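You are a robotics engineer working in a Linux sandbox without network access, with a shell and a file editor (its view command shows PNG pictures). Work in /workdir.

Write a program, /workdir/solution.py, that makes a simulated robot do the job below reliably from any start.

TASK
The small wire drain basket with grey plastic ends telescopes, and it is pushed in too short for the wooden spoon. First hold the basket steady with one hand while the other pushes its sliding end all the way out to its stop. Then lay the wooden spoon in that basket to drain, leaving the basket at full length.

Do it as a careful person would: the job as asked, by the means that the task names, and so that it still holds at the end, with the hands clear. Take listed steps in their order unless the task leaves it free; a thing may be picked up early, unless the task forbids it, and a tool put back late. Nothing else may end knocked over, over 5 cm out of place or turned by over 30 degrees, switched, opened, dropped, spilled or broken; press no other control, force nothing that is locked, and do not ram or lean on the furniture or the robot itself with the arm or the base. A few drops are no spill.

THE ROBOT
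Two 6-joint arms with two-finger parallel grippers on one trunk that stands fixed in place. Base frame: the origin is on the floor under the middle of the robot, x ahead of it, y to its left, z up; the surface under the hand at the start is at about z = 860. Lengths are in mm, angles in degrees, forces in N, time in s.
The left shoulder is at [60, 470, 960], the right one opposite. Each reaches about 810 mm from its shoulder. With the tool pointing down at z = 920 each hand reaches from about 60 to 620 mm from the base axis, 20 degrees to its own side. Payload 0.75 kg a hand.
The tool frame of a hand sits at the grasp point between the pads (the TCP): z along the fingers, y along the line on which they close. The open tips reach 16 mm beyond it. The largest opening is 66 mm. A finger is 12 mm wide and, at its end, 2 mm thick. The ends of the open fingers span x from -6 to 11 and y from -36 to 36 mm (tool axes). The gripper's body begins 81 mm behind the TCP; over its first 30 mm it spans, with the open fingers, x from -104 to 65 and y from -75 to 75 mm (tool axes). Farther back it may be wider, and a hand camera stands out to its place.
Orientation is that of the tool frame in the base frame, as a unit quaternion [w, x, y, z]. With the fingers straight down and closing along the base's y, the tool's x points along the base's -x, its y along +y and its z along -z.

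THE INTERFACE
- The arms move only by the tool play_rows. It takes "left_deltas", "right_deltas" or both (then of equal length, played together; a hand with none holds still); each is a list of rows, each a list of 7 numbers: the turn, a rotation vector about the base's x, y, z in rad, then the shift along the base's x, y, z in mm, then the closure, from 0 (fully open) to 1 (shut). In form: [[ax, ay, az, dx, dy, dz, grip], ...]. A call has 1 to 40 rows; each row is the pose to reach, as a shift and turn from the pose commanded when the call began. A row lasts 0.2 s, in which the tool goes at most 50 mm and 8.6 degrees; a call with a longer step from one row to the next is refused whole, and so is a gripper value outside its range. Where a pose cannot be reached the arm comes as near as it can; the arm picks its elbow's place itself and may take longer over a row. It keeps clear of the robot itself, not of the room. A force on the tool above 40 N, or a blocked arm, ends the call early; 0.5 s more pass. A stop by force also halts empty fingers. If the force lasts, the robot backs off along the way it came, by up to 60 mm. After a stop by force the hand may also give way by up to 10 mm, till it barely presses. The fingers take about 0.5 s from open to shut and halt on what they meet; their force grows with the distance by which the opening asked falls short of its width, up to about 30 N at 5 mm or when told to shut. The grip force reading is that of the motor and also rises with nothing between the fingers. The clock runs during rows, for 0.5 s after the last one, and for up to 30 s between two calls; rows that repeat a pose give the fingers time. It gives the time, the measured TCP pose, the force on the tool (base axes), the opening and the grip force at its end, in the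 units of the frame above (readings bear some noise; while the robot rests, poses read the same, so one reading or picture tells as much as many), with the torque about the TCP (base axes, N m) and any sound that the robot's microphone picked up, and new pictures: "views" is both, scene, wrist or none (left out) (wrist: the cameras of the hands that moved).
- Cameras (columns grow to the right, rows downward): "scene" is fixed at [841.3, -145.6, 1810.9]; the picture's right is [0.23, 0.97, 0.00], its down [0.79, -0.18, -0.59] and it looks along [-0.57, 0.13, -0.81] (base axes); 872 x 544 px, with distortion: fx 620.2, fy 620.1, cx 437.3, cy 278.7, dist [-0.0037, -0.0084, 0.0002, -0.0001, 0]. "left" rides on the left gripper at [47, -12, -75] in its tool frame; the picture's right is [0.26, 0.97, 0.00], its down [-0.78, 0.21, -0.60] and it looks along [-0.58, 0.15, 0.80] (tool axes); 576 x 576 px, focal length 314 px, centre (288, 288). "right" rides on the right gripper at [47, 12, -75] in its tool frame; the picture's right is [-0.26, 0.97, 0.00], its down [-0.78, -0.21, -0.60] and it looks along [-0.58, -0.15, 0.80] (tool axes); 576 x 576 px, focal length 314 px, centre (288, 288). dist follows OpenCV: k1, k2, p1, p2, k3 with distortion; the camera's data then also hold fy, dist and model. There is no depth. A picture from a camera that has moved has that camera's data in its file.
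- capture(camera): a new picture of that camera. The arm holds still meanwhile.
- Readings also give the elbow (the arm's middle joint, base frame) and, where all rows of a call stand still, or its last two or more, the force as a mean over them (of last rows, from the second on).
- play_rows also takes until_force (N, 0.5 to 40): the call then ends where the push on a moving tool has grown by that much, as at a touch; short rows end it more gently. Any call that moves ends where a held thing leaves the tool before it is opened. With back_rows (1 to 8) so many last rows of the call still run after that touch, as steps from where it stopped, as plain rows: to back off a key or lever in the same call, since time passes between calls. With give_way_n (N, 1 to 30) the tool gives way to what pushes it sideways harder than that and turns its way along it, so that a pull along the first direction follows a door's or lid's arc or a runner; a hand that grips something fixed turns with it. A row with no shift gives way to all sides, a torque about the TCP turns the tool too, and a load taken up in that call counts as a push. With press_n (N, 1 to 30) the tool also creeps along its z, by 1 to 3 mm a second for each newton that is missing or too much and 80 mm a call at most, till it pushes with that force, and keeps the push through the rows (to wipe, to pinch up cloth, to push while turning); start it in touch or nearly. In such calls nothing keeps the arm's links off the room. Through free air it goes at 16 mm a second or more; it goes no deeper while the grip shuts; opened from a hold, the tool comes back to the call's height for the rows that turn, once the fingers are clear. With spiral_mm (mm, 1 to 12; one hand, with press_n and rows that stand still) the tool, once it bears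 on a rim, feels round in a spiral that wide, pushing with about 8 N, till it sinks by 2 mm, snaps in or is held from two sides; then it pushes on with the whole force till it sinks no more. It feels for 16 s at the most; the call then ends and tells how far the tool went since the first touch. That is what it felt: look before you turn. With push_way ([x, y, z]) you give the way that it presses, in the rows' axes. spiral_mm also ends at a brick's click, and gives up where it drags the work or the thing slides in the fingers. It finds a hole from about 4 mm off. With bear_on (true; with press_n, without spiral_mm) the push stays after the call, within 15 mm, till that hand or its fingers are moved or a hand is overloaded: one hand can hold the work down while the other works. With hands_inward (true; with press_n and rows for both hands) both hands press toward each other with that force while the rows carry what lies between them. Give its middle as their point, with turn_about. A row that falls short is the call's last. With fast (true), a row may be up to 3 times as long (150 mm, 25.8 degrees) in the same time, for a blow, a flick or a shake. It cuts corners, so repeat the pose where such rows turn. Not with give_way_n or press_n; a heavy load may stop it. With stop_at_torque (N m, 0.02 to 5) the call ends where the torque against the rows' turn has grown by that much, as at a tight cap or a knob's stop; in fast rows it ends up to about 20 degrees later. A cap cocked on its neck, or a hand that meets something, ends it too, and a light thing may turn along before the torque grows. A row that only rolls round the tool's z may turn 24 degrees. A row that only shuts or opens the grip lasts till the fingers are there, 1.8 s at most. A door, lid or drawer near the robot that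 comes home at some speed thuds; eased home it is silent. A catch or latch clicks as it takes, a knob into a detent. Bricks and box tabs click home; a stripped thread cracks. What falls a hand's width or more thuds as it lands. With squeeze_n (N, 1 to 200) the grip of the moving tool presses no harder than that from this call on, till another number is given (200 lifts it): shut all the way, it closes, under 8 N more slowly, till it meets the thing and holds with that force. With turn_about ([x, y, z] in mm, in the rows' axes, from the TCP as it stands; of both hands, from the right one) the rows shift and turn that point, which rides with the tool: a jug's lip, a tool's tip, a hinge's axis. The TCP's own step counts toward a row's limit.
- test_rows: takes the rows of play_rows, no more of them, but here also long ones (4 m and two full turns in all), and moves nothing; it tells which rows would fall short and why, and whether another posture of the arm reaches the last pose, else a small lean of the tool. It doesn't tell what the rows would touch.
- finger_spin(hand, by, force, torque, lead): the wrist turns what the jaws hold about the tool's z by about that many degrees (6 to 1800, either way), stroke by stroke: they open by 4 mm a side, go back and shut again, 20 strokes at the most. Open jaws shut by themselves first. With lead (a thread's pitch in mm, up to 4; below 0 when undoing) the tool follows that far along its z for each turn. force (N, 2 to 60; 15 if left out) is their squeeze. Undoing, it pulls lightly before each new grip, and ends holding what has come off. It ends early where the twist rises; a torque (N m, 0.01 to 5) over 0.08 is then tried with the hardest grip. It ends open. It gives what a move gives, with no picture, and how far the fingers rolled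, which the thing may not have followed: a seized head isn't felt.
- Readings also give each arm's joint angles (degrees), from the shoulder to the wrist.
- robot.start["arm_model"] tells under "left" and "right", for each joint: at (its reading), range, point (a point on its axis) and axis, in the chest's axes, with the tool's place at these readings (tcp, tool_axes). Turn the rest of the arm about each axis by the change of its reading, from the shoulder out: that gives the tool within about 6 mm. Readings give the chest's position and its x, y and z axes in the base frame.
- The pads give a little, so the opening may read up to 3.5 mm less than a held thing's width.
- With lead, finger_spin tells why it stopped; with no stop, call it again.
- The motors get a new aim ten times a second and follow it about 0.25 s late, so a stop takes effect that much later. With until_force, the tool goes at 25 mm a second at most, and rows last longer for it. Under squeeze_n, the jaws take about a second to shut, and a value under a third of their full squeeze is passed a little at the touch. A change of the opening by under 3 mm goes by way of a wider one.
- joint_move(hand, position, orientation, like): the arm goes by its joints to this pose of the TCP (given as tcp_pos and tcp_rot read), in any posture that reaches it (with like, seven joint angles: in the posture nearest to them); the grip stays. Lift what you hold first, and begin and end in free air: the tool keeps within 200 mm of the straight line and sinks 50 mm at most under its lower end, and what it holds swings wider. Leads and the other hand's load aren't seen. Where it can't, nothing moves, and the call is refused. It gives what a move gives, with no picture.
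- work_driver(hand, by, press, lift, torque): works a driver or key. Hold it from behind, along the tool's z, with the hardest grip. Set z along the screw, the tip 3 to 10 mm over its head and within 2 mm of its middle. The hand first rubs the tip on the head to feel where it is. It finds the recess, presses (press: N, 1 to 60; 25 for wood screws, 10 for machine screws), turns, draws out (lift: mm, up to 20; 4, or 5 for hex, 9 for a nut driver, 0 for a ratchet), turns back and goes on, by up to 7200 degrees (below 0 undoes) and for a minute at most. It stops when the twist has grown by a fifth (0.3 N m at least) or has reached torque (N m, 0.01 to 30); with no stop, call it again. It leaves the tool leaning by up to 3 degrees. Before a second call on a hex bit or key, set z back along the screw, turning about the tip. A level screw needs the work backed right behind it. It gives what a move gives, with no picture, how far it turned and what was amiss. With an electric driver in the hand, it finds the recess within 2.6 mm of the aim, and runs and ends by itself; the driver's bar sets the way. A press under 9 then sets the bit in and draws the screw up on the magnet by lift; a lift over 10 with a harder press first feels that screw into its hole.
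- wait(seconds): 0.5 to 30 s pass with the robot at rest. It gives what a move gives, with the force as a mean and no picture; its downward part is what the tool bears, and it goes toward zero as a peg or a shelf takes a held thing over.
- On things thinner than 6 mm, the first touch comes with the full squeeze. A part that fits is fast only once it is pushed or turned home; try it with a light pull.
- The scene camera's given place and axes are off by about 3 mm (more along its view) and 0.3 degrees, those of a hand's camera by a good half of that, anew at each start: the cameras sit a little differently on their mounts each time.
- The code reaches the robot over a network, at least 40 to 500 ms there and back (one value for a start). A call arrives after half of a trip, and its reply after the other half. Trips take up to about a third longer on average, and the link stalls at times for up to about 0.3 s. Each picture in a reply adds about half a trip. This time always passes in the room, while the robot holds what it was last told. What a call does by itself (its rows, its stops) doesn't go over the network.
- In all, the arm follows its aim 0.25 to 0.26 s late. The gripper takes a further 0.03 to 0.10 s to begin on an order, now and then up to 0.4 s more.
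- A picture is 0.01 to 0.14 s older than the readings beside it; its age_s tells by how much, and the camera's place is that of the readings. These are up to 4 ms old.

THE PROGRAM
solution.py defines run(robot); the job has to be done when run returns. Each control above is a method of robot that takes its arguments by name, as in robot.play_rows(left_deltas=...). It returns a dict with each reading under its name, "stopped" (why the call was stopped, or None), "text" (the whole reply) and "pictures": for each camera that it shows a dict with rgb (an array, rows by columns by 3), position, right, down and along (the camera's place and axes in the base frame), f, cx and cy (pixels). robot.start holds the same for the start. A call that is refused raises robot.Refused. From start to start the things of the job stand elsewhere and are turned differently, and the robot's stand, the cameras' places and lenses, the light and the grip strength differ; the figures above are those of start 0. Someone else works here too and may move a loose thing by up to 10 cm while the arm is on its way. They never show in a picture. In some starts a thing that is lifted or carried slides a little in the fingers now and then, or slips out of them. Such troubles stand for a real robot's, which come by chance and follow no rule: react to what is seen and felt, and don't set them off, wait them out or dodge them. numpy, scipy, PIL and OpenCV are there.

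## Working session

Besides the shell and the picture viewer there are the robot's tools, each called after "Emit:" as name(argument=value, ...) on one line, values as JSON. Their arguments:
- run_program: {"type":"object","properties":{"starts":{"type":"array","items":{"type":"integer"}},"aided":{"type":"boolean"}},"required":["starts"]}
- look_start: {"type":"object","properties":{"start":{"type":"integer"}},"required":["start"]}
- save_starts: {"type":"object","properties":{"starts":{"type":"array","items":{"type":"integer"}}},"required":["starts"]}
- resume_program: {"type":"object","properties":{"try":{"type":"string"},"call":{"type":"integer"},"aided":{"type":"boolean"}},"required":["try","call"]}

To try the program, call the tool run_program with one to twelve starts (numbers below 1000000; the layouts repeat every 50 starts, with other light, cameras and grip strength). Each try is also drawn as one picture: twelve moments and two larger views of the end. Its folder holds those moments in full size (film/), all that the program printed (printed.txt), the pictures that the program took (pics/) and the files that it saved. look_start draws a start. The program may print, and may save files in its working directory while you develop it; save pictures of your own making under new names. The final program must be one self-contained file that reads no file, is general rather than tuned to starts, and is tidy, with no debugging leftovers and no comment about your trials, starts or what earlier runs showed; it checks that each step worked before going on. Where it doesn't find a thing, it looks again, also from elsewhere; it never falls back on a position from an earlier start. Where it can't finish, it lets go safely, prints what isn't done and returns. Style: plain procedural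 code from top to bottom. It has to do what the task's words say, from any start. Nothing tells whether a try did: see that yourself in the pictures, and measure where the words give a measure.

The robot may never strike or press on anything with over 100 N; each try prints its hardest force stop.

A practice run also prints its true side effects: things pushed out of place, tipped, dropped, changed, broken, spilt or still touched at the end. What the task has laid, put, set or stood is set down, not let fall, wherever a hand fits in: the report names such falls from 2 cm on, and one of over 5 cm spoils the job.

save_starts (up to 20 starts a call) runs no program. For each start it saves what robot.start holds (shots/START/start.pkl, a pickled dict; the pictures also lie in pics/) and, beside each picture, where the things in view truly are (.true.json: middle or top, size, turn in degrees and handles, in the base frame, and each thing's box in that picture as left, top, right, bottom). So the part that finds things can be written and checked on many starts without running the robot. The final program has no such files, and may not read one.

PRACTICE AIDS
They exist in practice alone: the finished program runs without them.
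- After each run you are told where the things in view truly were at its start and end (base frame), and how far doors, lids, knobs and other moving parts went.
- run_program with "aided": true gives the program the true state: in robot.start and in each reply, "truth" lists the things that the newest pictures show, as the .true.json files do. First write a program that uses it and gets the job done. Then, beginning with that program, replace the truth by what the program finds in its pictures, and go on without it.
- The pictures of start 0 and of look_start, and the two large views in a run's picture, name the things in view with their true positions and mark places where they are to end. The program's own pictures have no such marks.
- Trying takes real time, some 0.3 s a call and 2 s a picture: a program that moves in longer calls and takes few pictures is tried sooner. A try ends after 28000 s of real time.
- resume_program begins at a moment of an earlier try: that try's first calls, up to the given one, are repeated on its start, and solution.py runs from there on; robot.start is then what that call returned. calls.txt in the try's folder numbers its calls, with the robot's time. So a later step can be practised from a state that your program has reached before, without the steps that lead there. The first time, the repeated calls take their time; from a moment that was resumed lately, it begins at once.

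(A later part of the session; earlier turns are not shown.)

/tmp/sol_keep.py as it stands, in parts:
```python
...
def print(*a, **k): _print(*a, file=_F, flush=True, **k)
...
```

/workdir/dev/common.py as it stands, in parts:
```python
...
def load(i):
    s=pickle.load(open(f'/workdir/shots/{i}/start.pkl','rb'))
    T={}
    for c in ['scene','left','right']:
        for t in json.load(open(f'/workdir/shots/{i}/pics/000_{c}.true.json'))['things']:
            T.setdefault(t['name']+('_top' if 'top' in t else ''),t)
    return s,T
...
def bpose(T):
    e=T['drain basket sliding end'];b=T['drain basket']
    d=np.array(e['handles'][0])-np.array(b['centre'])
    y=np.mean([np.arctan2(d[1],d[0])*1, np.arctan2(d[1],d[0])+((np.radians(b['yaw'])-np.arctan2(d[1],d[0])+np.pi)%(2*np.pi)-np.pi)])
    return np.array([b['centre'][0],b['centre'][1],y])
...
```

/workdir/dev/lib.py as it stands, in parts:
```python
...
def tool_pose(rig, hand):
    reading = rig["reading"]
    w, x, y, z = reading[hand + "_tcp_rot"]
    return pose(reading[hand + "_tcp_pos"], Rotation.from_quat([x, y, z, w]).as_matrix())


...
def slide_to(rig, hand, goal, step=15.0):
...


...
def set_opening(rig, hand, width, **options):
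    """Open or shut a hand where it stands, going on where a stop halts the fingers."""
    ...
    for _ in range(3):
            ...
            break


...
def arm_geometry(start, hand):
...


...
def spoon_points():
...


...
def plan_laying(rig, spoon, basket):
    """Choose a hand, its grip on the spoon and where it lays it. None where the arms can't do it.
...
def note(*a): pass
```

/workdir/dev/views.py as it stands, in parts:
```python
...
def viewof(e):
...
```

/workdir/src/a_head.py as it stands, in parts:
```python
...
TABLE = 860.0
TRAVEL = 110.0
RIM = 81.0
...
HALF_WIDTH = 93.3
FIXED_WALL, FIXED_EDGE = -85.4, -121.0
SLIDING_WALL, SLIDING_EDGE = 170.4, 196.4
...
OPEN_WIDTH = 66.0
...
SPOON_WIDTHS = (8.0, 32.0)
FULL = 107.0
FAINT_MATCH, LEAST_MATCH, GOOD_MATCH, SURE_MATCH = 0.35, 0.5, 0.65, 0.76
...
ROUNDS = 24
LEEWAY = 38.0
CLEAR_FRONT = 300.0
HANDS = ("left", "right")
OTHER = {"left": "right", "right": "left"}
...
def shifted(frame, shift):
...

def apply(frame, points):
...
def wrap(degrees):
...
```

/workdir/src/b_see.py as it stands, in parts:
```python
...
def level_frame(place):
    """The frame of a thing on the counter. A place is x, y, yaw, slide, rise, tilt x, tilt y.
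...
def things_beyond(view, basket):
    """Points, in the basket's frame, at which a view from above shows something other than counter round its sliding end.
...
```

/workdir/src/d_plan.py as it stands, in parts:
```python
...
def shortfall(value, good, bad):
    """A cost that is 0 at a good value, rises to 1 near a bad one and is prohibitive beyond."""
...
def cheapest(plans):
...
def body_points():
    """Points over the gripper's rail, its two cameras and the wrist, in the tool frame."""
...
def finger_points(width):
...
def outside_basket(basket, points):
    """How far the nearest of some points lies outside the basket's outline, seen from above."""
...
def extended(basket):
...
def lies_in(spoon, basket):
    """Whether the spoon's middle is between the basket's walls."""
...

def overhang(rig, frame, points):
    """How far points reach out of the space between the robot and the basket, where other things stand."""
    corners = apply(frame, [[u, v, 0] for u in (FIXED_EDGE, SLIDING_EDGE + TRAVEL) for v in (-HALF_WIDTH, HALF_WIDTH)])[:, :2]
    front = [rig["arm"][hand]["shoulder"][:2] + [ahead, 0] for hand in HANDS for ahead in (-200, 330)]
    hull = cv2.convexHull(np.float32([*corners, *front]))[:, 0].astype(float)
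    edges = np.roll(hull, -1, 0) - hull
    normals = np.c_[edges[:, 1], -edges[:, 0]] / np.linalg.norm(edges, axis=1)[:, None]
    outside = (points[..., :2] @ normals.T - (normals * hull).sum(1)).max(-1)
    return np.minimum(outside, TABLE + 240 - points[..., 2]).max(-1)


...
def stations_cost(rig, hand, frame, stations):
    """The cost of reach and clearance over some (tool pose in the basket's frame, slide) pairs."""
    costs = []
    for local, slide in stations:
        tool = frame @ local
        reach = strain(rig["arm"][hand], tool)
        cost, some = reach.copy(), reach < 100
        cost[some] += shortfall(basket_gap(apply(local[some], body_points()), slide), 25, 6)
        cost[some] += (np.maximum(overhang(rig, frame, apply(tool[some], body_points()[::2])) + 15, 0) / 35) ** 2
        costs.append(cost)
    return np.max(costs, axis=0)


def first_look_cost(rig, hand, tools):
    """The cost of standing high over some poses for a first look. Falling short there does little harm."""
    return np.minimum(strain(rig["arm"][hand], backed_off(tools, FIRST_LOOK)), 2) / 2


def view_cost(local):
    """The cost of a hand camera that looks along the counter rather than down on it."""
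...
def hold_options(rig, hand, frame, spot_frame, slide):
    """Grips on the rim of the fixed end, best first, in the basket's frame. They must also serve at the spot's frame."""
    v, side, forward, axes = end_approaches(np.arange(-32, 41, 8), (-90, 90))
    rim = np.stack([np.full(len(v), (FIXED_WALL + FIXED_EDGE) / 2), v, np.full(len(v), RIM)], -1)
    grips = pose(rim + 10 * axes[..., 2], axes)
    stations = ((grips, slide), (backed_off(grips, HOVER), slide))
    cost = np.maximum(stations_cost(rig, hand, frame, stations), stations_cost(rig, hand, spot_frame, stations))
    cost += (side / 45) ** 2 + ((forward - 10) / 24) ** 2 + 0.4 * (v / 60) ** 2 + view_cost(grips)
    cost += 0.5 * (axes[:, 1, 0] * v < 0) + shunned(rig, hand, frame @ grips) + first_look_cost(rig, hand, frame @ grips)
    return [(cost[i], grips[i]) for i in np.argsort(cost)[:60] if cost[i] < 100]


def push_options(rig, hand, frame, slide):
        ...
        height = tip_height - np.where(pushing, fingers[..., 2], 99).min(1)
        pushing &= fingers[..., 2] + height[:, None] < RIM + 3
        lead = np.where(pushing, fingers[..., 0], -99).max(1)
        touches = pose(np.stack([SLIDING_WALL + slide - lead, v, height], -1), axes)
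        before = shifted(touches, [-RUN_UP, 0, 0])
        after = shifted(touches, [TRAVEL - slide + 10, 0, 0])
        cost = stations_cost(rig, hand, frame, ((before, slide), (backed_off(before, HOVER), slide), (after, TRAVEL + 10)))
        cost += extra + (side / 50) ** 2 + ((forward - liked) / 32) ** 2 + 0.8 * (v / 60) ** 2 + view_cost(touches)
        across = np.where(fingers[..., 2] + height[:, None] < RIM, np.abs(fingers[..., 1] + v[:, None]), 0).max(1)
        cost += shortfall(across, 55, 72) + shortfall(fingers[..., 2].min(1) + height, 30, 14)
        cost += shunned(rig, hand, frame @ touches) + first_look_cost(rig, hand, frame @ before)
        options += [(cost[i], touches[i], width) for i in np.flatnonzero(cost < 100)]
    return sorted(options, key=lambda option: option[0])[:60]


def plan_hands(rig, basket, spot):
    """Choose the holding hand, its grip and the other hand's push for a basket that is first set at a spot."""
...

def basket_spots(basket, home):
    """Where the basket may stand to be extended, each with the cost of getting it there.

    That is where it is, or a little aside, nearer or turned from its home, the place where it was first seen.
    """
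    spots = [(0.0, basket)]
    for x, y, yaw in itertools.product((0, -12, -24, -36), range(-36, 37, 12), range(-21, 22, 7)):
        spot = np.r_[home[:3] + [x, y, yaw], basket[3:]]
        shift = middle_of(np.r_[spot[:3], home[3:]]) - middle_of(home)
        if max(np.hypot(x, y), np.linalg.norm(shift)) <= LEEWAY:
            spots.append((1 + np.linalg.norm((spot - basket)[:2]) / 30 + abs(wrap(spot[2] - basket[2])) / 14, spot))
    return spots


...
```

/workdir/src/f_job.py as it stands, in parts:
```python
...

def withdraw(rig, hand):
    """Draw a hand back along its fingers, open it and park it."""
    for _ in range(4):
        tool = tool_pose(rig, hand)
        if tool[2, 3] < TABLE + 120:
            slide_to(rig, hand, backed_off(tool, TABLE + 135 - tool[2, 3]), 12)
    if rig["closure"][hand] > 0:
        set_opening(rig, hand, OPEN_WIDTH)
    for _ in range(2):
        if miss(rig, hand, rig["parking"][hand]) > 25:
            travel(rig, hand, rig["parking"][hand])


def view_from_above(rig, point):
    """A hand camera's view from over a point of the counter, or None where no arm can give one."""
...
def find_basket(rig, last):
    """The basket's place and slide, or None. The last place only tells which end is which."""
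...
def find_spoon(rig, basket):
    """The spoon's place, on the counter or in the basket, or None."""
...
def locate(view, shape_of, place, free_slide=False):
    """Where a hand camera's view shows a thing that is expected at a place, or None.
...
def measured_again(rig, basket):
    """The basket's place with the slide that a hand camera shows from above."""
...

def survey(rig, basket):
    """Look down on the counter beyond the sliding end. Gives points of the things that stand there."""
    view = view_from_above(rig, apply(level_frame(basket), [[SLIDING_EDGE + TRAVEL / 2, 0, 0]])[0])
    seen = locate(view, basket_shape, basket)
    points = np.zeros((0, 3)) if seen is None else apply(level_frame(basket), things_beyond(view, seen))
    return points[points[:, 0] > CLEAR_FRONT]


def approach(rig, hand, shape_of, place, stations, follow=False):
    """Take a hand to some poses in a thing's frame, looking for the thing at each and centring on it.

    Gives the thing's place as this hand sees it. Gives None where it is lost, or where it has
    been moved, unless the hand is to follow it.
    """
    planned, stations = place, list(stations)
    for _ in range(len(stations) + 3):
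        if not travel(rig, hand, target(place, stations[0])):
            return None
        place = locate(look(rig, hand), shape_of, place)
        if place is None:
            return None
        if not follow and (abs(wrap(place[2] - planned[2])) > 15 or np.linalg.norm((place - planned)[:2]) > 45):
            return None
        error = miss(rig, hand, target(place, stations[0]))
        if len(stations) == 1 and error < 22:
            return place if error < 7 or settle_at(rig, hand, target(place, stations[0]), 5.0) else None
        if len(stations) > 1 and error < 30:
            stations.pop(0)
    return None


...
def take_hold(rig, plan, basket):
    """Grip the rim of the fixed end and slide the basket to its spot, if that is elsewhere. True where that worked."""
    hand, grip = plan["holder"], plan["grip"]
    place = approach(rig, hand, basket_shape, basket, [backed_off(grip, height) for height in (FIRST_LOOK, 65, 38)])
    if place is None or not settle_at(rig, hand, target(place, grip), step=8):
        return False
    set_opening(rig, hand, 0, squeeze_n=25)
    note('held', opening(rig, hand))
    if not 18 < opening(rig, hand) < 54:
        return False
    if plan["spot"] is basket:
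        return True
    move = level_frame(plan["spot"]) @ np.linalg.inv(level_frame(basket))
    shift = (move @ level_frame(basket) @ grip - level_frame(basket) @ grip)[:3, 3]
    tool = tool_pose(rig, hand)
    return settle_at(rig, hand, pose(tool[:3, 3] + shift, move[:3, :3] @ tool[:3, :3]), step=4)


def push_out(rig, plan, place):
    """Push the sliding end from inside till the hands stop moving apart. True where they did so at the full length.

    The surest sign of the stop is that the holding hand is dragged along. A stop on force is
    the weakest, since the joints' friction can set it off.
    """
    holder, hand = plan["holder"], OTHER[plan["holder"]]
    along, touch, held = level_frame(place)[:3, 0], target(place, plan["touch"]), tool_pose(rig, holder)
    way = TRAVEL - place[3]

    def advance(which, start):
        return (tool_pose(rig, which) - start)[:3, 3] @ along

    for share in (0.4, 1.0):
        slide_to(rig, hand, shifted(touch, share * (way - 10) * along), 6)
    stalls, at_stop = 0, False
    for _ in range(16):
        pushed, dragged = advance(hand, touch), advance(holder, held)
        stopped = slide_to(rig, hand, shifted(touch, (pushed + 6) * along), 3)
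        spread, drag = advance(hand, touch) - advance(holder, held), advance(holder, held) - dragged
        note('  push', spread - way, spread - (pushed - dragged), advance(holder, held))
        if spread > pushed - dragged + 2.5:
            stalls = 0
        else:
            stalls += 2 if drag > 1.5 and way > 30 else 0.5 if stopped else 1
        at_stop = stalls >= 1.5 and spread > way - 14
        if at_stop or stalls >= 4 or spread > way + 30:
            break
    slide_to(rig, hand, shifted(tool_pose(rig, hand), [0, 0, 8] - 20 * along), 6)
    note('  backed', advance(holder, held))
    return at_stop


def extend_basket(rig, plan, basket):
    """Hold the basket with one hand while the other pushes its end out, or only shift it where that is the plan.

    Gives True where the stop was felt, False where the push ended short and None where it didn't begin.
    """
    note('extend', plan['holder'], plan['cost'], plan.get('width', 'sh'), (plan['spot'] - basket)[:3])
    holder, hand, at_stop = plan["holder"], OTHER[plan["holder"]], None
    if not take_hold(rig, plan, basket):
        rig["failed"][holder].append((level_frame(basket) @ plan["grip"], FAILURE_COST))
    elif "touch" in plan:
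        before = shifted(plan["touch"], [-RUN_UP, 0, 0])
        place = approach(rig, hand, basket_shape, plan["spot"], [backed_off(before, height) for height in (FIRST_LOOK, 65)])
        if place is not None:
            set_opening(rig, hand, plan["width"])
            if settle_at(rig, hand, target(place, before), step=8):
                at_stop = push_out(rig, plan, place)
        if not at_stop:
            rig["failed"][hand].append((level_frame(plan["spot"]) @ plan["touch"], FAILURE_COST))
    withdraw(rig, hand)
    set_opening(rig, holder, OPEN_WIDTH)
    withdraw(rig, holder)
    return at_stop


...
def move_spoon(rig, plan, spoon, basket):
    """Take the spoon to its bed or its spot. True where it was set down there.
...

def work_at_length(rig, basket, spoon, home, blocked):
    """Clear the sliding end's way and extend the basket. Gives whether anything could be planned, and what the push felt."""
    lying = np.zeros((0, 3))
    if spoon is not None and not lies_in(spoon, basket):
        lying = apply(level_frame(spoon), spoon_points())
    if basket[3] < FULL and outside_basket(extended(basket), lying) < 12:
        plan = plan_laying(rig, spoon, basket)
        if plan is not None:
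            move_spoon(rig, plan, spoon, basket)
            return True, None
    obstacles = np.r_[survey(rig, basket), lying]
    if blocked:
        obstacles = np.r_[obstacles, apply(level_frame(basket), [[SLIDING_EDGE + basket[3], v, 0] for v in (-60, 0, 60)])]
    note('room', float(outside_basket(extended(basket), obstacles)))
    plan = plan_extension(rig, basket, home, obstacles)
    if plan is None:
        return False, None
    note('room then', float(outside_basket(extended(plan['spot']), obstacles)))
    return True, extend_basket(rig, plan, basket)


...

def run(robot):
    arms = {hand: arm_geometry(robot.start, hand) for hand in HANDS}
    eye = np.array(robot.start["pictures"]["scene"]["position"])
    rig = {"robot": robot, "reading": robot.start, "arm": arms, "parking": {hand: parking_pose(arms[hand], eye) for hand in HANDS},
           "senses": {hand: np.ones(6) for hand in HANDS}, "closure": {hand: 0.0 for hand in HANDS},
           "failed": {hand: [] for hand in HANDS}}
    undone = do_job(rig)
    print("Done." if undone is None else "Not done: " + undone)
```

```bash
cd /workdir && cp -r src src_021 && python3 - <<'E'
def sub(p,a,b):
    s=open(p).read();assert s.count(a)==1,(p,a,s.count(a));open(p,'w').write(s.replace(a,b))
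def between(p,a,b,new):
    s=open(p).read();i=s.index(a);j=s.index(b,i) if b else len(s);open(p,'w').write(s[:i]+new+s[j:])
h='src/a_head.py';d='src/d_plan.py';f='src/f_job.py'
sub(h,'FULL = 107.0','FULL = 108.5')
sub(h,'LEEWAY = 38.0\n','SHIFT_LIMIT, TURN_LIMIT = 50.0, 30.0\nPLANNED_SHARE, TOLERATED_SHARE = 0.88, 0.93\n')
sub(d,'''def overhang(rig''','''def displacement(basket, homes):
    """The share of the allowed shift or turn by which the basket is off the nearest of some places."""
    marks = [[0, 0, 0], [(FIXED_WALL + SLIDING_WALL) / 2, 0, 0]]
    return min(max(np.linalg.norm(apply(level_frame(basket), marks) - apply(level_frame(home), marks), axis=1).max() / SHIFT_LIMIT,
                   abs(wrap(basket[2] - home[2])) / TURN_LIMIT) for home in homes)


def map_cells(points):
    return tuple(np.clip((points[..., k] + 800) // 4, 0, 399).astype(int) for k in (0, 1))


def clearance_map(things):
    """For the cells of a plan of the counter, the distance to the nearest of some points."""
    free = np.ones((400, 400), np.uint8)
    free[map_cells(things)] = 0
    return 4 * np.minimum(cv2.distanceTransform(free, cv2.DIST_L2, 5), 400)


def overhang(rig''')
sub(d,'''        cost[some] += (np.maximum(overhang(rig, frame, apply(tool[some], body_points()[::2])) + 15, 0) / 35) ** 2
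''','''        body = apply(tool[some], body_points()[::2])
        cost[some] += (np.maximum(overhang(rig, frame, body) + 15, 0) / 35) ** 2
        cost[some] += 2 * np.maximum(1 - rig["clearance"][map_cells(body)].min(1) / 30, 0) ** 2
''')
sub(d,'''def first_look_cost''','''def side_cost(local, width):
    """The cost of fingers that come near the rods along the basket's sides."""
    fingers = apply(local, finger_points(width))
    fingers[..., 1] = np.abs(fingers[..., 1])
    gaps = np.linalg.norm(fingers - np.clip(fingers, (FIXED_WALL, 81, 0), (SLIDING_EDGE + TRAVEL, HALF_WIDTH, RIM - 6)), axis=-1)
    return shortfall(gaps.min(-1), 24, 6)


def first_look_cost''')
sub(d,'''0.4 * (v / 60) ** 2 + view_cost(grips)''','''0.4 * (v / 60) ** 2 + view_cost(grips) + side_cost(grips, OPEN_WIDTH)''')
sub(d,'''        across = np.where(fingers[..., 2] + height[:, None] < RIM, np.abs(fingers[..., 1] + v[:, None]), 0).max(1)
        cost += shortfall(across, 55, 72) + shortfall''','''        cost += side_cost(touches, width) + shortfall''')
between(d,'def basket_spots',None,'''def basket_spots(basket, homes, obstacles):
    """Where the basket may stand at full length, each with the cost of getting it there and of any lack of room.

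    That is where it is, or a little aside, nearer or turned from a home, a place where it was found standing.
    """
    spots = [(0.0, basket)] if displacement(basket, homes) <= TOLERATED_SHARE else []
    for home, x, y, yaw in itertools.product(homes, (0, -12, -24, -35, -43), range(-36, 37, 12), range(-24, 25, 6)):
        spot = np.r_[home[:3] + [x, y, yaw], basket[3:]]
        share = displacement(spot, homes)
        if share <= PLANNED_SHARE:
            effort = 1 + np.linalg.norm((spot - basket)[:2]) / 30 + abs(wrap(spot[2] - basket[2])) / 14
            spots.append((effort + (max(share - 0.6, 0) / 0.2) ** 2, spot))
    return [(cost + min((max(16 - outside_basket(extended(spot), obstacles), 0) / 8) ** 2, 60), spot) for cost, spot in spots]


def plan_shift(rig, basket, spot, further_cost):
    """Choose a hand and a grip with which to slide the basket to a spot, or None."""
    return cheapest({"cost": cost + further_cost, "holder": hand, "grip": grip, "spot": spot} for hand in HANDS
                    for cost, grip in hold_options(rig, hand, level_frame(basket), level_frame(spot), basket[3])[:1])


def plan_return(rig, basket, homes, obstacles):
    """Choose how to slide a displaced basket back toward a home, or None."""
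    spots = sorted(basket_spots(basket, homes, obstacles), key=lambda entry: entry[0])
    return cheapest(plan_shift(rig, basket, spot, cost) for cost, spot in spots[:6])


def plan_extension(rig, basket, homes, obstacles):
    """Choose a spot where the full length has room and is in reach, and the work of the hands there, or None.

    Where the hand that can slide the basket there is not the one to hold it, the plan is only the shift.
    """
    ranked = []
    for cost, spot in basket_spots(basket, homes, obstacles):
        ends = apply(level_frame(spot), [[FIXED_WALL, 0, RIM], [SLIDING_WALL + TRAVEL, 0, 0]])
        reaches = [np.linalg.norm(ends - [rig["arm"][hand]["shoulder"], rig["arm"][OTHER[hand]]["shoulder"]], axis=1) for hand in HANDS]
        ranked.append((cost + ((np.maximum(np.array(reaches) - [720, 600], 0) / [30, 55]) ** 2).sum(1).min(), cost, spot))
    best = None
    for count, (rough, cost, spot) in enumerate(sorted(ranked, key=lambda entry: entry[0])[:60]):
        if best is not None and (count > 9 or rough + 1 > best["cost"]):
            break
        plan = plan_hands(rig, basket, spot)
        if plan["cost"] > 5 and spot is not basket:
            plan = cheapest([plan, plan_shift(rig, basket, spot, 2 + plan_hands(rig, spot, spot)["cost"])]) or plan
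        best = cheapest([best, {**plan, "cost": plan["cost"] + cost}])
    return best


''')
between(f,'def withdraw','    if rig["closure"]','''def withdraw(rig, hand):
    """Draw a hand back and up, square to the line on which its fingers close, then open it and park it."""
    for _ in range(4):
        tool = tool_pose(rig, hand)
        way = [0, 0, 1] - tool[2, 1] * tool[:3, 1] - tool[:3, 2]
        if tool[2, 3] < TABLE + 120:
            slide_to(rig, hand, shifted(tool, (TABLE + 135 - tool[2, 3]) * way / way[2]), 12)
''')
between(f,'def survey','def approach','''def survey(rig, basket, lying):
    """Look down on the counter beyond the sliding end. Gives points of what stands there, other than some given ones."""
    view = view_from_above(rig, apply(level_frame(basket), [[SLIDING_EDGE + basket[3] + 20, 0, 0]])[0])
    seen = locate(view, basket_shape, basket)
    points = np.zeros((0, 3)) if seen is None else apply(level_frame(basket), things_beyond(view, seen))
    return points[(points[:, 0] > CLEAR_FRONT) & (clearance_map(lying)[map_cells(points)] > 30)]


''')
sub(f,'''    set_opening(rig, hand, 0, squeeze_n=25)
''','''    set_opening(rig, hand, 0, squeeze_n=25)
    rig["handled"] = True
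''')
between(f,'def push_out','    holder, hand = plan','''def push_out(rig, plan, place):
    """Push the sliding end from inside till the hands stop moving apart.

    Gives True where they did so near the full length, False where they did so short of it and
    None where they met nothing. The surest sign of the stop is that the holding hand is dragged
    along. A stop on force is the weakest, since the joints' friction can set it off.
    """
''')
sub(f,'stalls, at_stop = 0, False','stalls, at_stop = 0, None')
sub(f,'''        at_stop = stalls >= 1.5 and spread > way - 14
        if at_stop or stalls >= 4 or spread > way + 30:
            break
''','''        if stalls >= (1.5 if spread > way - 14 else 4):
            at_stop = bool(spread > way - 14)
        if at_stop is not None or spread > way + 30:
            break
''')
sub(f,'''    Gives True where the stop was felt, False where the push ended short and None where it didn't begin.
''','''    Gives what the push felt, or None where there was none.
''')
between(f,'def work_at_length','def run(','''def points_on_counter(spoon, basket):
    """Points over the spoon where it lies outside the basket, else none."""
    if spoon is None or lies_in(spoon, basket):
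        return np.zeros((0, 3))
    return apply(level_frame(spoon), spoon_points())


def work_at_length(rig, basket, spoon, homes, blocked):
    """Clear the sliding end's way and extend the basket. Gives whether anything could be planned, and what the push felt.

    After a push that ended short, something is taken to stand against the sliding end.
    """
    lying = points_on_counter(spoon, basket)
    if basket[3] < FULL and outside_basket(extended(basket), lying) < 12:
        plan = plan_laying(rig, spoon, basket)
        if plan is not None:
            move_spoon(rig, plan, spoon, basket)
            return True, None
    if blocked:
        rig["things"] = np.r_[rig["things"], apply(level_frame(basket), [[SLIDING_EDGE + basket[3], v, 0] for v in (-60, 0, 60)])]
    else:
        rig["things"] = survey(rig, basket, lying)
    rig["clearance"], obstacles = clearance_map(rig["things"]), np.r_[rig["things"], lying]
    note('room', float(outside_basket(extended(basket), obstacles)))
    plan = plan_extension(rig, basket, homes, obstacles)
    if plan is None:
        return False, None
    note('room then', float(outside_basket(extended(plan['spot']), obstacles)), displacement(plan['spot'], homes))
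    return True, extend_basket(rig, plan, basket)


def put_back(rig, basket, spoon, homes):
    """Slide the basket back toward a home if the work has taken it too far off. True where that was tried."""
    if displacement(basket, homes) <= TOLERATED_SHARE:
        return False
    plan = plan_return(rig, basket, homes, np.r_[rig["things"], points_on_counter(spoon, basket)])
    if plan is not None:
        extend_basket(rig, plan, basket)
    return plan is not None


def do_job(rig):
    """Look, do the next step that is due, and look again. Gives what is left undone and why, or None."""
    basket, homes, felt = None, [], None
    stops_felt, returns, laid = 0, 0, False
    due = both_steps = "extending the basket and laying the spoon in it"
    for hand in HANDS:
        withdraw(rig, hand)
    for _ in range(ROUNDS):
        last, basket = basket, find_basket(rig, basket)
        if basket is None:
            return f"{due}. The basket was not found."
        if last is None or not rig["handled"] and displacement(basket, [last]) > 0.5:
            homes.append(basket)
        note('displaced', displacement(basket, homes), len(homes))
        pushed, felt, rig["handled"] = felt is not None, None, False
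        if stops_felt and (pushed or basket[3] < FULL):
            basket = measured_again(rig, basket)
        if stops_felt and basket[3] >= FULL - 1.5 * (stops_felt - 1):
            due, basket = "laying the spoon in the basket", extended(basket)
        else:
            due = both_steps
        spoon = find_spoon(rig, basket)
        if due == both_steps:
            planned, felt = work_at_length(rig, basket, spoon, homes, pushed and basket[3] < FULL)
            if not planned:
                return f"{due}. The basket is out of reach."
            if felt:
                stops_felt, basket = stops_felt + 1, extended(basket)
        elif returns < 3 and put_back(rig, basket, spoon, homes):
            returns += 1
        elif spoon is None:
            return f"{due}. The spoon was not found."
        elif laid and lies_in(spoon, basket):
            return "putting the basket back in its place." if displacement(basket, homes) > 1 else None
        else:
            plan = plan_laying(rig, spoon, basket)
            if plan is None:
                return f"{due}. The spoon lies where neither hand can take it."
            laid = move_spoon(rig, plan, spoon, basket) and "bed" in plan
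    return f"{due}. All attempts are used up."


''')
sub(f,'''           "failed": {hand: [] for hand in HANDS}}''','''           "failed": {hand: [] for hand in HANDS}, "handled": False,
           "things": np.zeros((0, 3)), "clearance": clearance_map(np.zeros((0, 3)))}''')
E
sh dev/mk.sh; cat dev/t_mc.py dev/t_ext.py; cat dev/final.py
```

```text
import sys,time; sys.path.insert(0,'dev')
from common import *
from lib import *
rng=np.random.default_rng(int(sys.argv[1]));out=[]
for i in range(int(sys.argv[1]),40,2):
    s,T=load(i);tr=bpose(T);t=T['wooden spoon']
    rig={'arm':{h:arm_geometry(s,h) for h in HANDS},'failed':{h:[] for h in HANDS}}
    home=np.array([tr[0],tr[1],np.degrees(tr[2]),0,0,0,0]);o=[]
    for k in range(4):
        b=home+np.r_[rng.normal(0,7,2),0,0,0,0,0];h=b
        if k>0: a=rng.uniform(0,6.28);b=b+np.r_[100*np.cos(a),100*np.sin(a),rng.uniform(-15,15),0,0,0,0]
        t0=time.time();p=plan_extension(rig,b,h,np.zeros((0,3)))
        o.append('NONE' if p is None else f"{p['cost']:.0f}{'' if 'touch' in p else 's'}"+(f"({time.time()-t0:.0f}s)" if time.time()-t0>6 else ''))
    out.append(f"{i}:"+'/'.join(o))
print(' '.join(out))
import sys,time; sys.path.insert(0,'dev')
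from views import *
for i in (19,24,27,4,32,8,29,38)[int(sys.argv[1])::2]:
    E=entries(f'runs/013_start{i}');e=E[-1];V=viewof(e);b=E[0]['place'];s,T=load(i)
    rig={'arm':{h:arm_geometry(s,h) for h in HANDS},'failed':{h:[] for h in HANDS}}
    P=apply(level_frame(b),things_beyond(V,e['place']));P=P[P[:,0]>300];t0=time.time()
    p=plan_extension(rig,b,b,P)
    print(i,len(P),'room',round(outside_basket(extended(b),P)),end=' ')
    if p is None: print('NONE',time.time()-t0);continue
    print('->',round(outside_basket(extended(p['spot']),P)),(p['spot']-b)[:3].round(),'cost',round(p['cost'],1),p['holder'],p['width'],round(time.time()-t0,1))
import glob,re,ast
parts=[]
for f in sorted(glob.glob('src/[a-z]_*.py')):
    parts.append('\n'.join(l for l in open(f).read().split('\n') if not re.match(r'\s*note\(',l)).strip('\n'))
s='\n\n\n'.join(parts)+'\n'
tree=ast.parse(s)
names={n.id for n in ast.walk(tree) if isinstance(n,ast.Name) and isinstance(n.ctx,ast.Load)}
defs=[n.name for n in tree.body if isinstance(n,ast.FunctionDef)]+[t.id for n in tree.body if isinstance(n,ast.Assign) for x in n.targets for t in ast.walk(x) if isinstance(t,ast.Name)]
print('unused',[d for d in defs if d not in names],'lines',s.count('\n'),'longest',max(map(len,s.split('\n'))), 'note' in names)
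open('solution.py','w').write(s)
```

```bash
cd /workdir && cat > dev/t_ext.py <<'E'
import sys,time; sys.path.insert(0,'dev')
from views import *
S=pickle.load(open('dev/surveys.pkl','rb'))
for k in list(map(int,sys.argv[2:]))[int(sys.argv[1])::2]:
    e=S[k];V=viewof(e);i=int(e['run'].split('start')[1])%50;s,T=load(i);tb=e['truth']['drain basket'];tr=bpose(T)
    b=np.r_[tb['centre'][:2],tb['yaw'],0,0,0,0];home=np.r_[tr[0],tr[1],np.degrees(tr[2]),0,0,0,0];homes=[home]+[b]*int(displacement(b,[home])>.5)
    P=apply(level_frame(b),things_beyond(V,e['place']));P=P[P[:,0]>300];t0=time.time()
    rig={'arm':{h:arm_geometry(s,h) for h in HANDS},'failed':{h:[] for h in HANDS},'clearance':clearance_map(P)}
    p=plan_extension(rig,b,homes,P)
    print(k,'L',i,len(homes),'room',round(outside_basket(extended(b),P)),end=' ')
    if p is None: print('NONE',time.time()-t0);continue
    g=p['grip'];x=''
    if 'touch' in p:
        t=p['touch'];body=apply(level_frame(p['spot'])@shifted(t,[110,0,0]),body_points());x=f"push w{p['width']} v{t[1,3]:.0f} z{t[:3,2].round(2)} clr{rig['clearance'][map_cells(body)].min():.0f}"
    print('->',round(outside_basket(extended(p['spot']),P)),(p['spot']-b)[:3].round(),'disp',round(displacement(p['spot'],homes),2),'cost',round(p['cost'],1),p['holder'],f"v{g[1,3]:.0f}",g[:3,2].round(2),x,round(time.time()-t0,1),flush=True)
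E
K="0 91 92 99 30 100 101 89 88 67 64 96 50 51 53 76 86 65 5 56 69"; (OMP_NUM_THREADS=1 python3 dev/t_ext.py 0 $K > dev/o0.txt 2>&1 &  OMP_NUM_THREADS=1 python3 dev/t_ext.py 1 $K > dev/o1.txt 2>&1; wait); cat dev/o0.txt dev/o1.txt
```

```text
0 L 19 1 room -50 -> 16 [-35.  12.  24.] disp 0.81 cost 10.5 right v-55 [ 0.34  0.53 -0.77] push w26 v0 z[ 0.71 -0.28 -0.64] clr78 2.2
92 L 19 2 room -66 -> -3 [-98.  -6.   4.] disp 0.87 cost 14.6 left v31 [ 0.27  0.14 -0.95] push w26 v-30 z[ 0.34  0.53 -0.77] clr36 0.6
30 L 24 1 room -22 -> 14 [-24. -12.  18.] disp 0.6 cost 9.0 left v-1 [ 0.14 -0.14 -0.98]  8.1
101 L 32 1 room -42 -> 13 [  0. -12. -12.] disp 0.41 cost 4.8 right v-57 [ 0.39  0.28 -0.88] push w0 v0 z[ 0.52 -0.14 -0.84] clr32 7.7
88 L 2 1 room -38 -> 19 [-12.  12.  18.] disp 0.6 cost 5.1 right v-29 [ 0.27  0.14 -0.95] push w26 v30 z[ 0.37 -0.41 -0.83] clr114 0.6
64 L 22 1 room 9 -> 16 [-24. -24.  -0.] disp 0.68 cost 11.2 left v1 [ 0.14  0.14 -0.98]  5.7
50 L 12 1 room -42 -> 13 [ 0.  0. 18.] disp 0.6 cost 5.1 right v56 [ 0.48 -0.41 -0.77] push w0 v0 z[ 0.4  -0.14 -0.9 ] clr53 3.2
53 L 13 2 room -22 -> 13 [  0. -36.   0.] disp 0.66 cost 2.8 right v-1 [ 0.27 -0.14 -0.95] push w0 v0 z[ 0.26 -0.28 -0.92] clr34 0.4
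86 L 4 1 room 1 -> 24 [ 0.  0. -6.] disp 0.2 cost 2.7 left v1 [ 0.14  0.14 -0.98] push w66.0 v-30 z[-0.13  0.28 -0.95] clr88 1.2
5 L 38 1 room 61 -> 61 [0. 0. 0.] disp 0.0 cost 1.7 right v-1 [ 0.14 -0.14 -0.98] push w0 v30 z[ 0.12 -0.53 -0.84] clr161 0.4
69 L 30 1 room 29 -> 29 [0. 0. 0.] disp 0.01 cost 1.0 left v1 [ 0.14  0.14 -0.98] push w0 v0 z[-0.13  0.28 -0.95] clr42 0.4
91 L 19 1 room -66 -> 3 [-24. -12. -24.] disp 0.88 cost 8.7 left v-1 [ 0.14 -0.14 -0.98] push w0 v-30 z[ 0.13  0.28 -0.95] clr46 0.5
99 L 24 1 room -30 -> 14 [-12.  23.  24.] disp 0.83 cost 11.8 left v1 [ 0.14  0.14 -0.98]  8.5
100 L 27 1 room -54 -> 19 [-24. -12.  18.] disp 0.6 cost 6.0 right v-56 [ 0.25  0.41 -0.88] push w26 v0 z[ 0.62 -0.28 -0.74] clr24 3.1
89 L 8 1 room -27 -> 17 [-12. -12.  12.] disp 0.4 cost 8.3 right v-54 [ 0.41  0.64 -0.65] push w26 v0 z[ 0.62 -0.28 -0.74] clr20 6.9
67 L 29 1 room -26 -> 15 [-24.  12.   6.] disp 0.61 cost 6.5 right v-56 [ 0.37  0.41 -0.83] push w26 v0 z[ 0.62 -0.28 -0.74] clr17 0.5
96 L 22 1 room 17 -> 19 [-35. -12.  -0.] disp 0.74 cost 11.5 left v1 [ 0.14  0.14 -0.98]  6.3
51 L 12 2 room -51 -> 12 [-24. -12.  12.] disp 0.71 cost 7.2 right v54 [ 0.41 -0.64 -0.65] push w0 v0 z[ 0.27 -0.14 -0.95] clr50 3.1
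76 L 0 1 room 1 -> 27 [0. 0. 6.] disp 0.2 cost 3.0 right v25 [ 0.23 -0.53 -0.82] push w0 v0 z[ 0.27 -0.14 -0.95] clr65 3.6
65 L 25 1 room 18 -> 18 [0. 0. 0.] disp 0.01 cost 0.3 right v-1 [ 0.27 -0.14 -0.95] push w0 v0 z[ 0.13 -0.28 -0.95] clr66 0.4
56 L 20 1 room 22 -> 22 [0. 0. 0.] disp 0.0 cost 0.8 right v-5 [ 0.23 -0.53 -0.82] push w0 v0 z[ 0.14 -0.14 -0.98] clr73 0.4
```

```bash
cd /workdir && sed -i "s/'failed':{h:\[\] for h in HANDS}}/'failed':{h:[] for h in HANDS},'clearance':clearance_map(np.zeros((0,3)))}/; s/plan_extension(rig,b,h,/plan_extension(rig,b,[h,b],/" dev/t_mc.py && (OMP_NUM_THREADS=1 python3 dev/t_mc.py 0 > dev/o0.txt 2>&1 &  OMP_NUM_THREADS=1 python3 dev/t_mc.py 1 > dev/o1.txt 2>&1; wait); cat dev/o0.txt dev/o1.txt
```

```text
0:2/1/1/1 2:5/3/5/8 4:1/6/1/0 6:0/1/1/1 8:8(6s)/8s(8s)/12s(6s)/12s(7s) 10:1/1/1/1 12:3/10s(8s)/10/10s(7s) 14:1/0/0/0 16:0/2/0/1 18:1/0/1/1 20:1/1/1/0 22:10s(6s)/14s/12s/11 24:8(8s)/12s(7s)/11(8s)/13s(8s) 26:2/4/1/0 28:0/1/1/0 30:1/0/1/0 32:2/2/2/6 34:1/0/1/1 36:1/1/4/5 38:2/2/0/3
1:1/1/1/1 3:5/9(10s)/4/4(6s) 5:5/1/1/3 7:1/2/3/2 9:1/1/0/1 11:2/5/2/6(7s) 13:0/1/2/0 15:7(8s)/6(10s)/6(7s)/NONE 17:4/3/4/5 19:4/2/4/1 21:0/1/2/1 23:2/2/1/4 25:0/0/0/0 27:5/7/2/2 29:5/7/4/10s 31:3/6/6/7(7s) 33:2/14(14s)/5/3 35:1/2/0/1 37:5(6s)/9(8s)/8(9s)/9(7s) 39:1/4/1/1
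```

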